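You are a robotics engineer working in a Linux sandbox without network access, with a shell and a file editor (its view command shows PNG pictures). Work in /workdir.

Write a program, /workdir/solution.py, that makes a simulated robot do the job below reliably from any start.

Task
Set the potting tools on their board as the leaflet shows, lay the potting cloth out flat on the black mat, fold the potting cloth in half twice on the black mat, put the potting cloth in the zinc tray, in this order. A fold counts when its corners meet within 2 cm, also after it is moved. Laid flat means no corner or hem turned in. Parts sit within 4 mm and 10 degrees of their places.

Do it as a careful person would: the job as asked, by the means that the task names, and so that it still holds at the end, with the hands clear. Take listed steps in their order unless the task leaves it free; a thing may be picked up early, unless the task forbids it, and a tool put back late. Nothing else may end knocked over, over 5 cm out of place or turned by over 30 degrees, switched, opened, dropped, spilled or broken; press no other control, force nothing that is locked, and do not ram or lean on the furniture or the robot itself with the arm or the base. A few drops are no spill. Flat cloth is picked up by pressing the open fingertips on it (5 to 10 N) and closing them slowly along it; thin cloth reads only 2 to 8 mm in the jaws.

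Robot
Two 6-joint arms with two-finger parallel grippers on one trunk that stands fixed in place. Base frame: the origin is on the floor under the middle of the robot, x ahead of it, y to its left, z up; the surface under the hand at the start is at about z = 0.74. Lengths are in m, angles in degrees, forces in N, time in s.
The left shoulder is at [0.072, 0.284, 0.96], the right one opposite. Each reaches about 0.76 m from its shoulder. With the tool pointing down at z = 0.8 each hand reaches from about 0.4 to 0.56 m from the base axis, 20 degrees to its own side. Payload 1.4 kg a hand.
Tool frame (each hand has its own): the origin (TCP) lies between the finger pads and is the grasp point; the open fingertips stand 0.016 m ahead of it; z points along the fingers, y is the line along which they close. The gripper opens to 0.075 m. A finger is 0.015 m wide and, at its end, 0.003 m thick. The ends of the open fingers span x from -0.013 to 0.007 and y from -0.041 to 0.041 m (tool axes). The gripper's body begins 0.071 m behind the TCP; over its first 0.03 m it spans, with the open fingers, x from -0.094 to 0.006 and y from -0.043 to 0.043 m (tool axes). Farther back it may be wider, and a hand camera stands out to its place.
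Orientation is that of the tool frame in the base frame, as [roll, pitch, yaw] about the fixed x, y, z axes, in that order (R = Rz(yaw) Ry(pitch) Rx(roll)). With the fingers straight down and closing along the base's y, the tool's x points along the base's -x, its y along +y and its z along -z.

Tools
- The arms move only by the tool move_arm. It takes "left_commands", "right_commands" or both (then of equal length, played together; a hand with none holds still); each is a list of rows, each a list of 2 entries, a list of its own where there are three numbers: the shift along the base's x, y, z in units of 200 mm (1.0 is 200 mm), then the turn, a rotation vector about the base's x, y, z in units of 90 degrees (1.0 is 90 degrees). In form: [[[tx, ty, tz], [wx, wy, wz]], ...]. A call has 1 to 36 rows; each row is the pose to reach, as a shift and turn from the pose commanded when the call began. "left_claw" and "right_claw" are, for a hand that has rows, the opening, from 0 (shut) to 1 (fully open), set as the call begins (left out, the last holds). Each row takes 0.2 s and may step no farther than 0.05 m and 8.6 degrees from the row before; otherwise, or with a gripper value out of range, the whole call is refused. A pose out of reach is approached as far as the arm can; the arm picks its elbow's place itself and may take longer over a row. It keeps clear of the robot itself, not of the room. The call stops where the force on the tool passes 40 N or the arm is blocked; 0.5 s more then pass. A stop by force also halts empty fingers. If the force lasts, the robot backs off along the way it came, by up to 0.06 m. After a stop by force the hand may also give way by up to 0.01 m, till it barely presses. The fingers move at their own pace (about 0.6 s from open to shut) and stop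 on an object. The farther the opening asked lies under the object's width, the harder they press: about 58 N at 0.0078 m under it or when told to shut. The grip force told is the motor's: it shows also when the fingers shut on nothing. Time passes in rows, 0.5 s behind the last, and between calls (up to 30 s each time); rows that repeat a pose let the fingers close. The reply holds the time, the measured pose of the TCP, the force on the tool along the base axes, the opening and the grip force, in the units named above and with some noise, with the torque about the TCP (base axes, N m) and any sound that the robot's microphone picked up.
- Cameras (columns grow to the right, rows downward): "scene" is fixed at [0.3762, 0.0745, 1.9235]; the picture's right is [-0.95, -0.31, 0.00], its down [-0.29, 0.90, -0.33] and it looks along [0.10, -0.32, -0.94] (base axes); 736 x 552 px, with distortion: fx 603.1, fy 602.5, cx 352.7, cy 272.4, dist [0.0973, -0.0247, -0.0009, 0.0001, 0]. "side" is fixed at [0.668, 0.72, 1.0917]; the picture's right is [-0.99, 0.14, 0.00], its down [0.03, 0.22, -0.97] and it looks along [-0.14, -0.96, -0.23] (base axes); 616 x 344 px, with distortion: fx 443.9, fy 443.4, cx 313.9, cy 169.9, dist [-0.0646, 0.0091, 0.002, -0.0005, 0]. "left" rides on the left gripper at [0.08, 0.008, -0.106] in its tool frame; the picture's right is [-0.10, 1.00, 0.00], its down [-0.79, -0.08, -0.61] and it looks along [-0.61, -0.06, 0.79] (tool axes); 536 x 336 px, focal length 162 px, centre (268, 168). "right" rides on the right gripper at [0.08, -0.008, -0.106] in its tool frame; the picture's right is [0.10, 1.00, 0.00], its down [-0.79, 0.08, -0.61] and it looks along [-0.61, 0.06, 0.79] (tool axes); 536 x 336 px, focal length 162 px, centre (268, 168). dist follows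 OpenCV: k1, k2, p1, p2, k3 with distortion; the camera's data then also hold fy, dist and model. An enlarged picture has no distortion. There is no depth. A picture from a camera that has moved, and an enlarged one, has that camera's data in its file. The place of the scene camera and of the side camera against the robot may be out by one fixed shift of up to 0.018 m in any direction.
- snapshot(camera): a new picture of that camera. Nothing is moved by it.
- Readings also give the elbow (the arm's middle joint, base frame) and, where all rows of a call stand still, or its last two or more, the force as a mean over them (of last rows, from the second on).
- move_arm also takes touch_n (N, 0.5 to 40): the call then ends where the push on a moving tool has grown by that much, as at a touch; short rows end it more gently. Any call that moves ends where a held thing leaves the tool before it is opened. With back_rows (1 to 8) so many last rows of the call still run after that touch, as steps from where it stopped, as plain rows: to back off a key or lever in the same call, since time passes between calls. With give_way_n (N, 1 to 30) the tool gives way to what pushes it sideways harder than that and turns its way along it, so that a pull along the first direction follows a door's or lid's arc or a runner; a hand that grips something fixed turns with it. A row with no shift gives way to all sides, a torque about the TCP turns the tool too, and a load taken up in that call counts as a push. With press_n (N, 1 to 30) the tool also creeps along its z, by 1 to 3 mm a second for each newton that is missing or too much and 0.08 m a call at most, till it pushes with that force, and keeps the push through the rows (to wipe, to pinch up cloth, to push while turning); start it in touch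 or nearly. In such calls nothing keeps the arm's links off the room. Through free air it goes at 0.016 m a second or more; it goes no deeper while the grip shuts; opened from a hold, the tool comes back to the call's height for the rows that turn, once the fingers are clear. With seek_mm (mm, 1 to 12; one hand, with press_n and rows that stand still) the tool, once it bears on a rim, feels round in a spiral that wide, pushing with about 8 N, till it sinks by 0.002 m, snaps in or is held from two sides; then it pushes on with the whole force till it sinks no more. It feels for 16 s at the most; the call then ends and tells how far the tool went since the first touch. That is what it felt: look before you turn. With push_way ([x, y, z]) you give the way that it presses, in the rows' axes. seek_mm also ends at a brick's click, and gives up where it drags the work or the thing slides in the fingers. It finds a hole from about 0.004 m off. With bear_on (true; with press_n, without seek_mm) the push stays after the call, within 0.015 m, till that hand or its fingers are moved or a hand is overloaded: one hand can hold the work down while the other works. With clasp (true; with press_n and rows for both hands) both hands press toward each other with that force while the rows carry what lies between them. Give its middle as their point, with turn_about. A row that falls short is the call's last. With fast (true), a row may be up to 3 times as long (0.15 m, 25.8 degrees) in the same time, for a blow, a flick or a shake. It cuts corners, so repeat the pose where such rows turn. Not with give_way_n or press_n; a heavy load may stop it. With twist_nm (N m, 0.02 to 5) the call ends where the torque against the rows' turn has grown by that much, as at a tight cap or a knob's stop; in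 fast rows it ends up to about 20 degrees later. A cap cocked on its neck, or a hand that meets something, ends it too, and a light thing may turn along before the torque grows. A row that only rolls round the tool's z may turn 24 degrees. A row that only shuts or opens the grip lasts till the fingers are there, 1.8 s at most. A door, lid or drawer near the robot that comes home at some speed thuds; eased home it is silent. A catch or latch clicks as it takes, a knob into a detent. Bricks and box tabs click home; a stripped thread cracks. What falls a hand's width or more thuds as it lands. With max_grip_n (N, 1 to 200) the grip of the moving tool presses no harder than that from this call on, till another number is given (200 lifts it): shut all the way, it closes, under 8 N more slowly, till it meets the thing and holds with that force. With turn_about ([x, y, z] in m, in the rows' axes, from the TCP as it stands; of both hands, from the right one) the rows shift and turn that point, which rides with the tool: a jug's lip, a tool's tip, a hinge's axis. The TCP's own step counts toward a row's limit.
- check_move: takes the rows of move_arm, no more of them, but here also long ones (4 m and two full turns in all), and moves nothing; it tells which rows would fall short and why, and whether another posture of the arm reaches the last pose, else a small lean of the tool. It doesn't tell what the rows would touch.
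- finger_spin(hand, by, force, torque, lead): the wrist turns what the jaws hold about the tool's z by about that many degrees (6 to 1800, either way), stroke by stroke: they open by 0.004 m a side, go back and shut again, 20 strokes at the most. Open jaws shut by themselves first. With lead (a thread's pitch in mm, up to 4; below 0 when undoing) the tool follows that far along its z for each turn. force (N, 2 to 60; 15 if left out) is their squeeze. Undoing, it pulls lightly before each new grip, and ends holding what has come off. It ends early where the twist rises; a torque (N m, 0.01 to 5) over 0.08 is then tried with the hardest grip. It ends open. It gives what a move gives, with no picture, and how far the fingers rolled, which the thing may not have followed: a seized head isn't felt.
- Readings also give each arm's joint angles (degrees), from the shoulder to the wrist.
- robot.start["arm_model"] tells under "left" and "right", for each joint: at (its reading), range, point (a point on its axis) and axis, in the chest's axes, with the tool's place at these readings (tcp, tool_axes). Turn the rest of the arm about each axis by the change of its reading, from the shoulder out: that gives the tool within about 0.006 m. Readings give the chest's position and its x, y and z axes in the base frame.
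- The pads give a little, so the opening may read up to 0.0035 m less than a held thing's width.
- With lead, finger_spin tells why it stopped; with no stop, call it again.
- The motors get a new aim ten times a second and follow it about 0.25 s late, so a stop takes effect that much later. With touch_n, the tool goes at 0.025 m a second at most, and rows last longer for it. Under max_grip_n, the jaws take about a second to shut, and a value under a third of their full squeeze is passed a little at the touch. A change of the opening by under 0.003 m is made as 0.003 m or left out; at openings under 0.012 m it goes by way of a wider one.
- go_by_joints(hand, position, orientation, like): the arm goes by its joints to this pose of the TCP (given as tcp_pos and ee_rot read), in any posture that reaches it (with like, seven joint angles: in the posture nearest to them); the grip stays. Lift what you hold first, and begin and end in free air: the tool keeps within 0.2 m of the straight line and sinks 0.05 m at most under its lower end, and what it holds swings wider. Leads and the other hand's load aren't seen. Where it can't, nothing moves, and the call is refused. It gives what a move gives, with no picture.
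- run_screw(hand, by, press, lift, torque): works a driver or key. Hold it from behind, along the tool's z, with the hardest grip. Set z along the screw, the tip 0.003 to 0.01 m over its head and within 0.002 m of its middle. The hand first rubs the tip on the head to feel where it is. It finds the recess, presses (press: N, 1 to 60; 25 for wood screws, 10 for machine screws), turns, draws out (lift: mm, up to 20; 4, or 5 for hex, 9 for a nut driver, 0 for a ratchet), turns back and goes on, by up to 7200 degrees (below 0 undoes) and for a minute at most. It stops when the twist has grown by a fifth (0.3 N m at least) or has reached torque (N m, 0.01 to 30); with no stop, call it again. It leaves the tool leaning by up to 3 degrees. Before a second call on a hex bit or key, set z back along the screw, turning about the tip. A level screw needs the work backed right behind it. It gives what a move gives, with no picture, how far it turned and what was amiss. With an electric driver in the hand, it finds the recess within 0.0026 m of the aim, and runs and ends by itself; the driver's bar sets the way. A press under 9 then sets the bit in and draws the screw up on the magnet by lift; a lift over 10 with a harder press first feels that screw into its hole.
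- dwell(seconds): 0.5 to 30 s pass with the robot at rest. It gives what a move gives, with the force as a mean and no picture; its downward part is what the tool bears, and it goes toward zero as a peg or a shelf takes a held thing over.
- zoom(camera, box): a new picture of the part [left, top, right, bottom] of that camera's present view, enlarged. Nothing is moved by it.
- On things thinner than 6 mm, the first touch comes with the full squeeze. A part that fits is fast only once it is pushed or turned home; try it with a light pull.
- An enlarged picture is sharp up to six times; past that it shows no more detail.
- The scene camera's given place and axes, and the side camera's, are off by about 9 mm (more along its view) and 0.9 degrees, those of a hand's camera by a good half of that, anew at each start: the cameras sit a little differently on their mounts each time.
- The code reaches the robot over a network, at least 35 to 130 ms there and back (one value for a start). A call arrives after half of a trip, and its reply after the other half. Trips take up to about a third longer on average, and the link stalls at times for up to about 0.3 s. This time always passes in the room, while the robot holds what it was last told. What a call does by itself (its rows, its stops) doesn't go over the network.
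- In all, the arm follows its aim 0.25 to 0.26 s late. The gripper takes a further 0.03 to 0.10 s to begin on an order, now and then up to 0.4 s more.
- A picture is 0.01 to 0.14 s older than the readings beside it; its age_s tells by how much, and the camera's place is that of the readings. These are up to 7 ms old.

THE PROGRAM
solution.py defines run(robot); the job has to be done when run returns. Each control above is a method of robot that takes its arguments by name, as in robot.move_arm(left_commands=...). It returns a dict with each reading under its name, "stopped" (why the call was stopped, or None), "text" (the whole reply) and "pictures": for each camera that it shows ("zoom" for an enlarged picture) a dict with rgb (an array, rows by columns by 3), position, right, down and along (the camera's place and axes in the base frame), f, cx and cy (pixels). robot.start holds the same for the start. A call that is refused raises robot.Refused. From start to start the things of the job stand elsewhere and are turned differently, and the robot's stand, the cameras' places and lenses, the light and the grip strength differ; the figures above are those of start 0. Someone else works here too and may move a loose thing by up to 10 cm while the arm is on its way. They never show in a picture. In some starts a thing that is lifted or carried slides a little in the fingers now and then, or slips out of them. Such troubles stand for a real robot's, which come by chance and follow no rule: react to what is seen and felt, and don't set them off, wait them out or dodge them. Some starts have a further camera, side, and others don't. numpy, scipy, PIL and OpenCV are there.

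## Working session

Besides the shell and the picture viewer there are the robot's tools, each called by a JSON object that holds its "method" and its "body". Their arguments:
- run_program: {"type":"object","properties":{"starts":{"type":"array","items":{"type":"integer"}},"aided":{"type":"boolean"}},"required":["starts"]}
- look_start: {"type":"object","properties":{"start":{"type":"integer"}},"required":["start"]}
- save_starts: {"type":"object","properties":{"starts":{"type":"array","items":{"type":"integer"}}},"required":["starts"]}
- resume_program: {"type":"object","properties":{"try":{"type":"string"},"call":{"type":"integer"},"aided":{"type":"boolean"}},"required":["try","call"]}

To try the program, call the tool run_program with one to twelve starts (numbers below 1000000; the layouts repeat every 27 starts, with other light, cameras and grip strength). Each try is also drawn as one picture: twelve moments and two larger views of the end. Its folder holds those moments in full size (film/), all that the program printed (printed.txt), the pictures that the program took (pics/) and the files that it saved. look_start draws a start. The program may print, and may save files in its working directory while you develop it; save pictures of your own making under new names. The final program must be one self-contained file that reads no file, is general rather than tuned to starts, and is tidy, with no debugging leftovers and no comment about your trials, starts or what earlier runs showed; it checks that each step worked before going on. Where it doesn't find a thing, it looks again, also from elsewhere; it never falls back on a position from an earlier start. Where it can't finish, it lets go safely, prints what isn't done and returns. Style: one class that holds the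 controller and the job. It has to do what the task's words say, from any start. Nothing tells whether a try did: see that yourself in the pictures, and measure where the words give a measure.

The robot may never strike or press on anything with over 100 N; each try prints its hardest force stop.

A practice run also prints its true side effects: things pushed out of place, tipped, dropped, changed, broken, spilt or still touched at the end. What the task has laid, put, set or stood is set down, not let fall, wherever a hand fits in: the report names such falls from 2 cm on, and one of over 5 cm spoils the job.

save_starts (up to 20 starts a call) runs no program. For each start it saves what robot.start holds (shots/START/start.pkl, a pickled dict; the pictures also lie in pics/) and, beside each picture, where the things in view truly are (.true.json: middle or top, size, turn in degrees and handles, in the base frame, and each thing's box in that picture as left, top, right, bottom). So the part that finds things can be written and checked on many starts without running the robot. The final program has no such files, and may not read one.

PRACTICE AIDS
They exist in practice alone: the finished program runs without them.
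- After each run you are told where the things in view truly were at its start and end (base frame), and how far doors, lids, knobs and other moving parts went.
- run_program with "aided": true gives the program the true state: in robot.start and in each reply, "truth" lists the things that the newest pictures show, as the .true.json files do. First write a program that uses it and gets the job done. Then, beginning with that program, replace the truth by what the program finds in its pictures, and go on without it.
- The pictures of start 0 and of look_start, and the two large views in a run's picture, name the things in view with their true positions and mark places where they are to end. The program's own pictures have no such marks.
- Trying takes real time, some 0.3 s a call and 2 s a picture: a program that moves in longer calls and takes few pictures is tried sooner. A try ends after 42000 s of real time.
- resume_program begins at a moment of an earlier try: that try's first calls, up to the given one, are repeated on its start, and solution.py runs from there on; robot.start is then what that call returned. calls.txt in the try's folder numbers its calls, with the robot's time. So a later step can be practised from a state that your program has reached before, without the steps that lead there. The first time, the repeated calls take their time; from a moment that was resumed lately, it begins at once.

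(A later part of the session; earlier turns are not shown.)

```bash
cd /workdir && python - <<'EOF'
def sub(f,a,b,n=1):
    s=open(f).read();assert a in s,(f,a);open(f,'w').write(s.replace(a,b,n))
sub('src/m_room.py','''        """How far the board or the tray, at this pose, is from standing safely on the table and clear of the leaflet."""
        x, y, _ = apply(inverse(self.table_frame()), T[:3, 3])
        leaflet = distance_to(self.furniture()["leaflet"][0], apply(T, box_outline((0, 0), half, 0.02)[0])).min()
        return max(0.0, -0.15 - x, abs(y) - 0.6, 0.01 - leaflet)
''','''        """How far the board or the tray, at this pose, is from standing safely on the table, in sight and clear of the leaflet."""
        x, y, _ = apply(inverse(self.table_frame()), T[:3, 3])
        outline, scene = apply(T, box_outline((0, 0), half, 0.02)[0]), moved_camera(self.scene, self.scene_pose)
        leaflet = distance_to(self.furniture()["leaflet"][0], outline).min()
        return max(0.0, -0.15 - x, abs(y) - 0.6, 0.01 - leaflet) + 0.1 * max(0.85 - in_view(scene, project(scene, outline)).mean(), 0)
''')
sub('src/m_room.py','''            wells = np.linalg.norm([(T @ item.seat)[:2, 3] - SHOULDER["left"][:2] for item in KIT], axis=1).max()
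            return 30 * max(self.intrusion(T, BOARD_HALF) - 0.015, 0) + 100 * self.off_table(T, BOARD_HALF) + 60 * max(wells - 0.62, 0)
''','''            seats = np.array([(T @ item.seat)[:3, 3] for item in KIT])
            reach = np.linalg.norm((seats - SHOULDER["left"])[:, :2], axis=1) - [0.62 if item.upright else 0.65 for item in KIT]
            cramped = 0.08 - distance_to(solid(pose(p=PLATFORM[0]), PLATFORM[1] + UP), seats).min()
            return 30 * max(self.intrusion(T, BOARD_HALF) - 0.015, 0) + 100 * self.off_table(T, BOARD_HALF) + 60 * max(*reach, cramped, 0)
''')
EOF
timeout 550 python t41.py | cut -c1-150
cat >> src/e_cloth_vision.py <<'EOF'


def hem_corners(view):
    """Where the lines along the four sides of a roughly oblong outline meet, anticlockwise."""
    P = view.outline
    corners = cv2.boxPoints(cv2.minAreaRect((P * 1000).astype(np.float32))) / 1000.0
    corners = corners[np.argsort([heading(c - view.middle) for c in corners])]
    for scale in (0.02, 0.012, 0.007, 0.004, 0.003):
        lines = []
        for a, b in zip(corners, np.roll(corners, -1, 0)):
            u = unit(b - a)
            along, inward = (P - a) @ u, (P - a) @ across(u)
            weight = (np.abs(along - norm(b - a) / 2) < norm(b - a) / 2 - 0.008) / (1 + (inward / scale) ** 2) + 1e-9
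            slope, offset = np.polyfit(along, inward, 1, w=weight)
            lines.append((a + offset * across(u), u + slope * across(u)))
        corners = np.array([a + u * (across(v) @ (b - a)) / (across(v) @ u) for (a, u), (b, v) in zip(lines[-1:] + lines, lines)])
    return corners


def squareness(view):
    """The corners of an outspread cloth, how much is missing at each, and how much each side and diagonal is short."""
    corners = hem_corners(view)
    for corner in view.corners:
        k = np.linalg.norm(corners - corner.tip, axis=1).argmin()
        if corner.own > 0.5 and norm(corners[k] - corner.tip) < 0.02:
            corners[k] = corner.tip
    sides = np.roll(corners, -1, 0) - corners
    tree = cKDTree(view.outline)
    marks = corners[:, None] + np.linspace(0.1, 0.9, 25)[:, None] * sides[:, None]
    notches = (tree.query(marks)[0] * (plan_sample(view, view.mask, marks) < 0.5)).max(1)
    found = NS(corners=corners, middle=corners.mean(0), missing=tree.query(corners)[0], notches=notches,
               short=CLOTH_SIDE - np.linalg.norm(sides, axis=1),
               slack=CLOTH_SIDE * math.sqrt(2) - np.linalg.norm(np.roll(corners, 2, 0) - corners, axis=1))
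    found.flaw = max(found.missing.max(), notches.max(), np.abs(found.short).max(), 0.7 * found.slack.max(), 0.25 * (0.995 - view.share))
    return found
EOF
cat > t42.py <<'EOF'
exec(open('dev.py').read())
ims=[]
for f in sorted(glob.glob(sys.argv[1])):
    v=pickle.load(open(f,'rb'));V=cloth_view(v['origin'],v['tones'].astype(np.float32),v['unk'])
    if V.share<.8: continue
    s=squareness(V);C=np.array(v['truth']['own_corners'])[:,:2];L=np.linalg.norm(C-np.roll(C,1,0),axis=1)
    print(f[5:].replace('start',''),'%.2f %.3f'%(v['truth']['lies_open'],V.share),'flaw %.0f'%(s.flaw*1e3),*[np.round(x*1e3).astype(int) for x in (s.missing,s.notches,s.short,s.slack[:2])],'own',sum(c.own>.5 for c in V.corners),'true short',np.round(376-L*1e3).astype(int))
EOF
python t42.py 'runs/022*/v_*.pkl'
```

```text
0 board -1 -> -1  || tray -5 -> -5 [] 0s
1 board 9 -> 1 left by [-2.2  8.3] cost 0.3 lean 22 | back [ 3.4 -5.8] cost 1.0 lean 23 || tray -1 -> -1 [] 1s
2 board 3 -> 1 left by [1.3 1.3] cost 0.6 lean 23 || tray 3 -> -3 [[-2.0, -6.0]] 0s
3 board 5 -> 1 left by [0.5 4. ] cost 0.3 lean 22 || tray 6 -> -2 [[2.0, -8.0]] 0s
4 board 6 -> 2 left by [0. 4.] cost 0.2 lean 22 || tray 7 -> -3 [[2.0, -10.0]] 0s
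5 board 5 -> 1 left by [2.  3.5] cost 0.3 lean 27 || tray 5 -> -2 [[-7.0, -7.0]] 0s
7 board 7 -> 1 left by [1.6 6.1] cost 0.2 lean 22 | back [-2.8 -3.6] cost 1.1 lean 38 || tray -5 -> -5 [] 1s
9 board 13 -> 2 left by [ 0.  11.6] cost 0.2 lean 23 | back [ 0.  -8.8] cost 52.0 lean 45 || tray -5 -> -5 [] 1s
11 board 2 -> 2  || tray 4 -> -3 [[-6.0, -7.0]] 0s
12 board 9 -> 1 left by [-2.   7.5] cost 0.4 lean 23 | back [ 3.2 -5.1] cost 0.2 lean 23 || tray 5 -> -2 [[-4.0, -7.0]] 1s
13 board -2 -> -2  || tray 8 -> -2 [[-3.0, -9.0]] 0s
14 board 12 -> 1 left by [ 1.4 10.7] cost 0.2 lean 22 | back [-1.1 -8. ] cost 0.8 lean 27 || tray -2 -> -2 [] 1s
15 board 10 -> 1 left by [-8.2  8.2] cost 0.6 lean 8 | back [ 6.3 -6.3] cost 0.7 lean 23 || tray 2 -> -3 [[-4.0, -4.0]] 1s
16 board 10 -> 1 left by [3.6 8.6] cost 0.5 lean 22 | back [-2.5 -6.1] cost 0.5 lean 8 || tray -1 -> -1 [] 1s
17 board 3 -> 1 left by [1.3 1.3] cost 0.4 lean 22 || tray -4 -> -4 [] 0s
18 board -2 -> -2  || tray -10 -> -10 [] 0s
20 board 1 -> 1  || tray 6 -> -3 [[0.0, -9.0]] 0s
21 board 1 -> 1  || tray -3 -> -3 [] 0s
22 board 13 -> 1 left by [ 1.6 12.2] cost 0.2 lean 23 | back [  0.4 -10.4] cost 1.3 lean 38 || tray 6 -> -2 [[-1.0, -8.0]] 1s
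23 board 8 -> 1 left by [0.  6.3] cost 0.3 lean 22 | back [ 1.7 -4.2] cost 0.9 lean 27 || tray -6 -> -6 [] 1s
24 board 3 -> 1 left by [1.1 1.4] cost 0.4 lean 22 || tray -5 -> -5 [] 0s
25 board -4 -> -4  || tray 2 -> -2 [[2.0, -2.0]] 0s
26 board 9 -> 1 left by [1.  7.7] cost 0.3 lean 23 | back [-0.7 -5.1] cost 1.8 lean 32 || tray -2 -> -2 [] 1s
022_1/v_3.pkl 0.94 0.927 flaw 46 [10 46  1  2] [23 17  1  4] [-5 35 20  3] [17 21] own 1 true short [ 9 97 51  0]
022_1/v_4.pkl 0.93 0.924 flaw 40 [14  2  2  4] [ 3  1 20  4] [ 0 11 40 15] [12 35] own 2 true short [62 13  4 28]
022_1/v_5.pkl 0.91 0.898 flaw 38 [ 0 16 29 21] [ 6  9 12 14] [ 9 38 21 12] [31 25] own 3 true short [75 73 24  7]
022_11/v_2.pkl 0.96 0.954 flaw 20 [ 3  3  2 12] [8 0 8 3] [13  6  5  6] [-7 29] own 3 true short [ 9 17 12 18]
022_13/v_3.pkl 0.88 0.908 flaw 92 [ 4 17  5  4] [10 65 53  0] [ 19   5 -92  11] [-60  28] own 1 true short [ 19   8   9 167]
022_13/v_4.pkl 0.88 0.907 flaw 92 [ 4 17  5  4] [10 65 53  0] [ 19   6 -92  11] [-60  28] own 1 true short [ 19   8   9 167]
022_13/v_5.pkl 0.88 0.908 flaw 92 [ 4 17  5  4] [10 65 53  0] [ 19   6 -92  12] [-61  28] own 1 true short [ 19   8   9 167]
022_16/v_2.pkl 0.96 0.955 flaw 34 [14 13  0  1] [11  1  0  5] [ 3 34 10  0] [10 25] own 2 true short [10 32 30  1]
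022_16/v_3.pkl 0.81 0.804 flaw 66 [2 3 0 5] [ 2  2 15 10] [19 27 66 38] [26 83] own 2 true short [42 26 17 39]
022_16/v_4.pkl 0.90 0.899 flaw 36 [3 8 6 3] [11  4  5  0] [29 36 25  6] [41 28] own 2 true short [14 46 57 10]
022_16/v_5.pkl 0.88 0.880 flaw 45 [ 1  3  1 21] [10  0  5  0] [45  6 36 28] [48 33] own 3 true short [50  9 62 47]
022_17/v_2.pkl 0.83 0.824 flaw 53 [41  3 10 16] [38  1 31  6] [36  1 53 21] [21 57] own 1 true short [  9  74 110  37]
022_17/v_5.pkl 0.96 0.961 flaw 22 [1 1 2 4] [0 5 5 0] [ 3 22 15 -2] [11 16] own 4 true short [25 23  0  0]
022_2/v_2.pkl 0.95 0.967 flaw 47 [ 6  2 27  0] [ 8 11  0  8] [-6 -2 -1 47] [16 12] own 3 true short [41 45 13 21]
022_2/v_3.pkl 0.98 0.982 flaw 20 [20  3 17  2] [7 3 5 5] [-2 -1 18  3] [ 2 11] own 2 true short [40 19 15  8]
022_2/v_4.pkl 0.95 0.957 flaw 20 [ 5 13  6 15] [ 2  3 20  4] [ 8 11 16  4] [28 -1] own 1 true short [35 19 15 24]
022_20/v_2.pkl 0.95 0.953 flaw 23 [ 1 10 19  3] [10  2  2  0] [16 23 12  0] [ 6 31] own 2 true short [10 46 21  7]
022_20/v_3.pkl 0.92 0.912 flaw 27 [11  2  4  4] [ 3  0 23  1] [ 6 24 27  4] [12 32] own 2 true short [37  9  4 22]
022_26/v_5.pkl 0.81 0.813 flaw 107 [  4 107  33   1] [84 80  8  5] [-25  37  45  14] [35 18] own 2 true short [ 83  18 112 225]
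022_5/v_2.pkl 0.85 0.865 flaw 64 [22  4  4  7] [17  4 15  4] [ 2  6 27 64] [22 50] own 2 true short [  9  57 119  30]
022_5/v_3.pkl 0.90 0.903 flaw 55 [3 1 2 3] [15  0 14  0] [17 55 18  0] [23 43] own 3 true short [31 20  3 25]
022_5/v_4.pkl 0.87 0.883 flaw 89 [2 5 5 1] [ 3  0 11  3] [-3  4  9 89] [20 53] own 3 true short [ 4 66 78  4]
022_5/v_5.pkl 0.94 0.944 flaw 50 [ 8  7  2 28] [4 2 4 4] [ 7 50 -6 -5] [15 19] own 1 true short [40 19 14 30]
```

```bash
cd /workdir && python - <<'EOF'
def sub(f,a,b,n=1):
    s=open(f).read();assert a in s,(f,a);open(f,'w').write(s.replace(a,b,n))
sub('src/m_room.py','''    def plan_shove(self, by):
        """How shut fingers push the board by a shift, along a line through its middle."""
''','''    def plan_shove(self, by, aside=0.0):
        """How shut fingers push the board by a shift, along a line through its middle or a little aside of that."""
''')
sub('src/m_room.py','''        if abs(local[k]) < 0.88 or depth * abs(local[1 - k]) > BOARD_HALF[1 - k] - 0.025:
            return best
        point, balls = lift_to(self.board[:3, 3] - depth * way, MAT_Z + 0.006), hand_balls(0.0)
''','''        if abs(local[k]) < 0.88 or abs(aside - depth * local[1 - k]) > BOARD_HALF[1 - k] - 0.025:
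            return best
        point, balls = lift_to(self.board[:3, 3] - depth * way + aside * self.board[:3, 1 - k], MAT_Z + 0.006), hand_balls(0.0)
''')
sub('src/m_room.py','+ 3 * (1 - abs(local[k])) + 50','+ 3 * (1 - abs(local[k])) + 60 * abs(aside) + 50')
sub('src/m_room.py','''        away = (self.homes["board"] - self.board)[:3, 3] * [1, 1, 0]
        ends = [np.zeros(3)] + [0.027 * np.r_[direction(heading(away) + a), 0] for a in np.radians([180, 140, -140, 100, -100])]
        return min((self.plan_shove(away + end) for end in ends[1:] + ends[:1]), key=lambda plan: plan.cost + 5 * norm(plan.by))
''','''        back = self.strayed("board")
        ends = [0.028 * np.r_[direction(heading(back) + a), 0] for a in np.radians(np.arange(105, 256, 25))]
        for asides in ((0.0,), (0.0, 0.025, -0.025)):
            plan = min((self.plan_shove(back + end, aside) for end in ends for aside in asides), key=lambda p: p.cost + 5 * norm(p.by))
            if plan.cost < 2:
                break
        return plan
''')
sub('src/m_room.py','self.plan_board_return().cost > 3.5','self.plan_board_return().cost > 1.9')

# ---- cloth
sub('src/p_cloth.py','''        off_mat = distance_to(solid(self.mat, (*MAT_HALF, 0.1)), grid)
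''','''        off_mat, tray = distance_to(solid(self.mat, (*MAT_HALF, 0.1)), grid), [solid(self.tray, (*TRAY_HALF, TRAY_RIM))]
''')
sub('src/p_cloth.py','6 * within(away(parts["tray"]), 0.015)','6 * within(away(tray), 0.015)')
sub('src/p_cloth.py','away(parts["tray"] + parts["board"])','away(tray + parts["board"])')
s=open('src/p_cloth.py').read()
a=s.index('    def spread_once(');s=s[:a]+'''    def single_grip(self, view, rng):
        """A pinch for one hand at some place of the outline that it can reach."""
        marks = [NS(tip=p, sides=(unit(view.middle - p),) * 2, angle=0.0, own=0.0) for p in view.outline[rng.integers(len(view.outline), size=6)]]
        grips = [(h, self.corner_grip(h, view, c, view.middle)) for c in view.corners + marks for h in HANDS]
        hand, grip = min(grips, key=lambda g: 0.15 * g[1].effort - g[1].corner.own + rng.normal(0, 0.4))
        return {hand: grip} if grip.effort < 50 else None

    def lay_from_one_hand(self, hand, grip):
        """Draws the cloth over the mat with the one hand that holds it."""
        grip.inward = heading(self.mat[:2, 3] - self.tip(hand)[:2])
        self.carry({hand: [np.r_[(self.tip(hand)[:2] + self.mat[:2, 3]) / 2, max(self.tip(hand)[2], MAT_Z + 0.25)]]})
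        return self.lay_down(self.lay_options([hand], 0.0, [(0.0, 0.03), (0.34, 0.14)], 0.07), 0.36, {hand: grip})

    def lay_from_both_hands(self, view, held):
        """Lifts the cloth, draws it taut and lays it down, if it can with the side that lay up still up."""
        span, middle = held["left"].point - held["right"].point, (held["left"].point + held["right"].point) / 2
        body = (view.middle - middle) @ across(unit(span))
        width = norm(self.tip("left") - self.tip("right"))
        first = self.lay_options(HANDS, 0.28, [(-0.01, 0.185), (0.35, 0.185)], 0.07)[0]
        line = first.ends["left"] - first.ends["right"]
        over = (first.ends["left"] + first.ends["right"]) / 2 - 0.18 * first.way
        up = {h: np.r_[self.tip(h)[:2] + 0.3 * (view.middle - middle), MAT_Z + 0.16] for h in HANDS}
        high = {h: np.r_[over + SIDE[h] * unit(line) * max(width, min(width + 0.04, 0.2)) / 2, MAT_Z + 0.41] for h in HANDS}
        swing = turn([0, 0, wrap(heading(line) - heading(span))])
        if not self.carry({h: [up[h], high[h]] for h in HANDS}, {h: [held[h].axes, swing @ held[h].axes] for h in HANDS}):
            log('   NO LIFT')  # DEV
            return None
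        width = self.stretch(0.47)
        if not all(map(self.holds_cloth, HANDS)):
            return None
        dev_hang(self)  # DEV
        length = float(np.interp(width, [0.15, 0.25, 0.33, 0.40], [0.42, 0.355, 0.35, 0.27]))
        outline = [(-0.012, max(width / 2 + 0.04, 0.15)), (length, np.interp(width, [0.32, 0.38], [0.185, 0.02]))]
        options = sorted(self.lay_options(HANDS, width, outline, 0.07), key=lambda o: o.cost + 0.6 * (o.side * body < -0.05))
        log('   flip', round(body, 3), options[0].side)  # DEV
        for side in (options[0].side, -options[0].side):
            for h in HANDS:
                held[h].inward = heading(span) + side * math.pi / 2
            laid = self.lay_down([o for o in options if o.side == side], length, held)
            if laid:
                return laid
        return None

    def put_down(self):
        """Brings whatever cloth the hands still hold down to the mat, and lets go."""
        hands = [h for h in HANDS if self.gap(h) < 0.02]
        for _ in range(3):
            high = [h for h in hands if self.holds_cloth(h) and self.tip(h)[2] > MAT_Z + 0.03]
            if high:
                inward = self.mat[:2, 3] - np.mean([self.tip(h)[:2] for h in high], 0)
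                log('   put down', high)  # DEV
                any(self.carry({h: [np.r_[self.tip(h)[:2] + s * inward, MAT_Z + 0.015]] for h in high}, free=False) for s in (0.7, 1.0, 0.3, 0.0))
        if hands:
            self.let_go(hands)

    def spread_once(self, view, grips):
        """Takes the cloth by two corners, or by one, and lays it down anew; gives the way that its free side trails."""
        held = {}
        for hand in sorted(grips, key=lambda h: -grips[h].corner.own):
            grip = self.take_corner(hand, grips[hand])
            if grip is not None:
                held[hand] = grip
                if len(held) == 1:
                    self.carry({hand: [self.tip(hand) + np.r_[0.02 * unit(grip.toward - grip.point), 0]]}, still=0)
        laid = self.lay_from_both_hands(view, held) if len(held) == 2 else None
        holding = [h for h in held if self.holds_cloth(h)]
        if len(holding) == 1 and (self.tip(holding[0])[2] > MAT_Z + 0.08 or view.share < 0.5 or len(grips) == 1):
            self.work_jaws([OTHER[holding[0]]], PINCH_GAP)
            self.park([OTHER[holding[0]]])
            laid = self.lay_from_one_hand(holding[0], held[holding[0]])
        self.put_down()
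        return laid and -laid.way

    # ------------------------------------------------------------ smoothing the cloth

    def cloth_in_sight(self):
        """The cloth as the scene camera shows it with the arms out of the way, wherever it lies on the table; or None."""
        self.park()
        self.track_furniture(self.picture("scene"))
        for middle in (None, *apply(self.table_frame(), [[0, 0.4, 0], [0, -0.4, 0]])[:, :2]):
            view = self.look_at_cloth("scene", middle)
            if view is not None and view.share > 0.08:
                return view
        return None

    def best_square(self, corners):
        """The corners of the nearest good place on the mat for the outspread cloth."""
        ground, middle = self.ground_costs(), corners.mean(0)
        yaw = heading(sum(np.array([[1, 0], [0, 1]]) @ direction(heading(c - middle) - k * math.pi / 2) for k, c in enumerate(corners)))
        middles, options = box_grid(self.mat[:2, 3], (0.08, 0.08), 0.008)[:, :2], []
        for swing in np.radians(np.arange(-44, 45, 4)):
            cost = (8 * self.footprint_costs(ground, middles, direction(yaw + swing + math.pi / 4), (CLOTH_SIDE / 2 + 0.01,) * 2)
                    + np.linalg.norm(middles - middle, axis=1) + 0.2 * abs(swing) + 4 * np.maximum(middles[:, 0] - 0.5, 0))
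            options.append((cost.min(), middles[cost.argmin()], yaw + swing))
        _, middle, yaw = min(options, key=lambda o: o[0])
        return np.array([middle + CLOTH_SIDE / math.sqrt(2) * direction(yaw + k * math.pi / 2) for k in range(4)])

    def plan_stroke(self, point, by, gap):
        """The hand and the tool pose that are best for drawing the cloth from a point by a shift, and their cost."""
        options = []
        for hand, off in itertools.product(HANDS, (0.0, 0.4, -0.4, 0.8, -0.8, 1.2, -1.2)):
            T, cost = self.pinch_options(hand, point, heading(point - SHOULDER[hand][:2]) + math.pi / 2 + off, gap, 0.0, [pose(p=lift_to(by, 0.0))])
            _, room = self.pose_quality(hand, shifted(T[cost.argmin()], lift_to(by, 0.0))[None], gap, ("table", OTHER[hand]))
            options.append((hand, T[cost.argmin()], cost.min() + 0.1 * abs(off) + norm(point - SHOULDER[hand][:2]) + 50 * (room[0] < 0.006)))
        return min(options, key=lambda o: o[2])

    def smooth(self, view):
        """Strokes the cloth outward at its corners until it lies square on the mat; gives the last view and whether it does."""
        worn, least = np.zeros(4), []
        for _ in range(14):
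            state = squareness(view)
            goal = self.best_square(state.corners)
            order = np.argsort([heading(turn(-heading(self.mat[:, 0]) * UP)[:2, :2] @ (c - state.middle)) for c in state.corners])
            astray = np.linalg.norm(goal - state.corners, axis=1).max()
            dev_smooth(self, view, state, astray)  # DEV
            least.append(min(least[-1:] + [max(state.flaw, 0.4 * astray)]))
            if least[-1] < FLAT_FLAW and max(state.flaw, 0.4 * astray) < FLAT_FLAW:
                return view, True
            if view.share < 0.8 or (len(least) > 5 and least[-1] > least[-6] - 0.002):
                break
            out = np.array([unit(c - goal.mean(0)) for c in goal])
            hidden = np.maximum(state.missing, np.maximum(state.notches, np.roll(state.notches, 1)))
            short = np.maximum(state.short, 0)
            need = (np.roll(hidden, 2) + 0.5 * hidden + 0.4 * np.maximum(state.slack, 0) + 0.3 * (short + np.roll(short, 1))
                    + 0.5 * ((goal - state.corners) * out).sum(1))
            for k in np.argsort(-(need + 0.01) * 0.45 ** worn[np.argsort(order)]):
                by = goal[k] - state.corners[k] + out[k] * min(0.008 + 1.5 * hidden[k - 2], 0.05)
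                outward = float(np.clip(by @ out[k], 0.016, 0.08))
                by = outward * out[k] + np.clip(by @ across(out[k]), -outward, outward) * across(out[k])
                point = state.corners[k] - out[k] * (0.036 + state.missing[k])
                hand, T, cost = self.plan_stroke(point, by, STROKE_GAP)
                if cost < 50:
                    self.stroke(hand, T, by, STROKE_GAP)
                    worn = 0.7 * worn + (order == k)
                    break
            view = self.cloth_in_sight()
            if view is None:
                break
        return view, view is not None and squareness(view).flaw < 1.4 * FLAT_FLAW

    def lay_flat(self):
        """Lays the cloth out until it lies flat on the mat; gives the view of it, or None."""
        rng, trailing, failed, self.heap = np.random.default_rng(int(self.reading["clock"])), None, 0, []
        for _ in range(14):
            view = self.cloth_in_sight()
            if view is not None and view.share > 0.85 and squareness(view).flaw < 0.07:
                view, flat = self.smooth(view)
                if flat:
                    return view
            if view is None:
                continue
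            grips = (failed < 3 and self.choose_grips(view, trailing, rng, 0.05 + 0.15 * failed)) or self.single_grip(view, rng)
            dev_round(self, view, grips)  # DEV
            trailing = self.spread_once(view, grips) if grips else None
            failed = (failed + 1) % 4 if trailing is None else 0
        return None
'''
open('src/p_cloth.py','w').write(s)
sub('src/e_cloth_vision.py','PINCH_GAP, FOLD_GAP, HEM_INSET = 0.045, 0.06, 0.014','PINCH_GAP, FOLD_GAP, STROKE_GAP, HEM_INSET = 0.045, 0.06, 0.02, 0.014\nFLAT_FLAW = 0.007')
sub('src/p_cloth.py','heading(sum(np.array([[1, 0], [0, 1]]) @ direction(','heading(sum(direction(')
EOF
timeout 550 python t41.py 9 15 22 26 7| cut -c1-150; cat t16.py t17.py
```

```text
9 board 13 -> 4 left by [-1.2  9.2] cost 0.3 lean 23 | back [ 0.8 -6.4] cost 1.8 lean 38 || tray -5 -> -5 [] 5s
15 board 10 -> 1 left by [-8.2  8.2] cost 0.6 lean 8 | back [ 6.2 -6.2] cost 0.7 lean 23 || tray 2 -> -3 [[-4.0, -4.0]] 1s
22 board 13 -> 1 left by [ 1.6 12.2] cost 0.2 lean 23 | back [-0.1 -9.8] cost 1.5 lean 38 || tray 6 -> -2 [[-1.0, -8.0]] 1s
26 board 9 -> 1 left by [1.  7.7] cost 0.3 lean 23 | back [-1.9 -5.1] cost 1.7 lean 32 || tray -2 -> -2 [] 0s
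7 board 7 -> 1 left by [1.6 6.1] cost 0.2 lean 22 | back [ 0.2 -3.9] cost 0.9 lean 32 || tray -5 -> -5 [] 1s
exec(open('/workdir/mock.py').read())
# fold-2 feasibility over strip poses
for i in map(int,sys.argv[1:]):
    j,t=mock_job(i);j.dev_things=board_talls(j);m=j.mat[:2,3];print('layout',i,m);t0=time.time()
    for yaw in range(0,180,15):
        u=direction(math.radians(yaw));row=[]
        for off in (-.1,0,.1):
            c=m+off*u;best=(math.inf,'')
            for s in (1,-1):
                for w in (1,-1):
                    way=w*across(u);mv=[pose(p=np.r_[-.11*way,.22]),pose(p=np.r_[.09*way,0])]
                    P,cost=j.pinch_pair({'left':c+s*.08*u,'right':c-s*.08*u},heading(way),.06,mv)
                    if cost<best[0]: best=(cost,'%+d %s'%(s,[round(np.degrees(np.arccos(-P[h][2,2]))) for h in HANDS]))
            row.append('%5.1f %-12s'%best)
        print(' crease',yaw,*row)
    print(time.time()-t0)
exec(open('/workdir/mock.py').read())
def flat_place(j):
    g=j.ground_costs();M=box_grid(j.mat[:2,3],(.1,.1),.01)[:,:2];best=None
    for d in (0,-.15,.15,-.3,.3,.785):
        yaw=heading(j.mat[:,0])+d;c=j.footprint_costs(g,M,direction(yaw),(.195,.195))+.5*np.maximum(M[:,0]-.42,0)
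        if best is None or c.min()<best[0]: best=(c.min(),M[c.argmin()],yaw)
    return best
for i in map(int,sys.argv[1:]):
    try: j,t=mock_job(i)
    except KeyError: print(i,'no truth');continue
    j.dev_things=board_talls(j);m=j.mat[:2,3];t0=time.time();F=j.table_frame();j.tray=shifted(j.tray,-.15*F[:3,1])
    c,mid,yaw=flat_place(j);p=j.plan_first_fold(mid,yaw)
    print(i,m,'flat %.2f'%c,np.round(mid-m,2),round(np.degrees(wrap(yaw-heading(j.mat[:,0])))),'%.1fs'%(time.time()-t0),p and (round(np.degrees(heading(p.grip.u))),round(np.degrees(p.swing)),np.round(p.middle-m,2).tolist(),round(np.degrees(heading(p.way))),np.round(p.parts,1).tolist()))
```

```bash
cd /workdir && python - <<'EOF'
def sub(f,a,b,n=1):
    s=open(f).read();assert a in s,(f,a);open(f,'w').write(s.replace(a,b,n))
s=open('src/p_cloth.py').read()
a=s.index('    def push(self');b=s.index('    def let_go(')
s=s[:a]+'''    def push(self, hands, force):
        """Options of a move that keep the fingertips pressed straight down."""
        return {"press_n": force, "push_way": unit(sum(unit(give(h, self.motor_angles(h))[1]) for h in hands)).tolist()}

    def touch_down(self, poses, gap, force):
        """Sets the open fingertips of one or both hands on the cloth and presses them on it."""
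        self.follow({h: [shifted(T, 0.012 * UP)] for h, T in poses.items()}, 0.03)
        for h, T in poses.items():
            self.settle(h, shifted(T, 0.012 * UP), 0.0015, 2)
        self.follow({h: [shifted(T, 0.001 * UP)] for h, T in poses.items()}, 0.008, free=False, still=0)
        self.trail = [{h: self.tip(h) for h in poses}]  # DEV
        angles = {h: self.angles_for(h, shifted(T, -0.001 * UP))[0] for h, T in poses.items()}
        self.play({h: [q + force * give(h, q)[0]] for h, q in angles.items()})
        self.work_jaws(poses, gap, 2, **self.push(poses, force))
        self.trail.append({h: self.tip(h) for h in poses})  # DEV

    def pinch(self, poses, gap, lift=0.025):
        """Presses the open fingertips on the cloth and shuts them slowly; tells whether they hold cloth."""
        self.touch_down(poses, gap, 7)
        for grip in (6, 25):
            self.work_jaws(poses, 0, max_grip_n=grip, **self.push(poses, 7))
        self.trail.append({h: self.tip(h) for h in poses})  # DEV
        self.follow({h: [shifted(self.where(h), lift * UP)] for h in poses}, 0.015)
        for h, T in poses.items(): log('   pinch', h, 'lean', round(np.degrees(np.arccos(-T[2, 2]))), self.gap(h), np.round((np.array([t[h] for t in self.trail]) - apply(T, FINGERTIP)) * 1e3).astype(int).tolist())  # DEV
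        return all(map(self.holds_cloth, poses))

    def stroke(self, hand, T, by, gap, force=3):
        """Presses the fingertips on the cloth and draws it along the mat."""
        self.travel(hand, shifted(T, 0.05 * UP), gap, still=0)
        self.touch_down({hand: T}, gap, force)
        start, by = self.where(hand), lift_to(by, 0.0)
        self.aim[hand] = self.motor_angles(hand)
        self.play({hand: self.line(hand, shifted(start, by + STROKE_LAG * unit(by)), 0.01)}, **self.push([hand], force))
        self.trail.append({hand: self.tip(hand)})  # DEV
        self.follow({hand: [shifted(self.where(hand), 0.05 * UP)]}, 0.02, still=0)
        log('   stroke', hand, np.round(by * 1e3), np.round((np.array([t[hand] for t in self.trail]) - apply(T, FINGERTIP)) * 1e3).astype(int).tolist())  # DEV

    def holds_cloth(self, hand):
        return 0.001 < self.gap(hand) < 0.03

    def cloth_shift(self, hand, view, point):
        """How far the cloth round a point lies from where a view showed it, as a hand's camera sees it; None if it is not that cloth."""
        near = self.look_at_cloth(hand, point, 0.06)
        if near is None:
            return None
        known = (near.unknown == 0).astype(np.float32)
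        wider = plan_sample(view, view.red, plan_points(point, 0.075))
        scores = np.nan_to_num(cv2.matchTemplate(wider, near.red, cv2.TM_CCOEFF_NORMED, mask=known), posinf=0, neginf=0)
        scores = cv2.resize(scores, None, fx=4, fy=4, interpolation=cv2.INTER_CUBIC)
        shift = 0.015 - ((np.array(cv2.minMaxLoc(scores)[3]) + 0.5) / 4 - 0.5) * PLAN_STEP
        log('   shift', hand, np.round(shift * 1e3, 1), '%.2f' % scores.max(), 'known %.2f' % known.mean()); dev_near(self, near, view, point)  # DEV
        return shift if scores.max() > 0.6 and np.abs(shift).max() < 0.013 else None

'''+s[b:]
s=s.replace('if self.pinch(hand, T, PINCH_GAP','if self.pinch({hand: T}, PINCH_GAP')
open('src/p_cloth.py','w').write(s)
sub('src/e_cloth_vision.py','FLAT_FLAW = 0.007','FLAT_FLAW, STROKE_LAG = 0.007, 0.004')
EOF
grep -n "stroke" runs/02[3-9]*/dev.txt | head -20
```

```text
runs/024_start2/dev.txt:4:   stroke right [-14. -14.] [[-2, 1, 4], [-2, 1, 4], [-16, -10, 4], [-13, -10, 53]]
runs/024_start2/dev.txt:7:   stroke left [14. 14.] [[-6, 1, -3], [-5, 1, -4], [8, 10, -3], [13, 11, 47]]
runs/024_start2/dev.txt:10:   stroke left [-14.  14.] [[-5, 1, 1], [-4, 1, -1], [-15, 10, 0], [-9, 8, 49]]
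```

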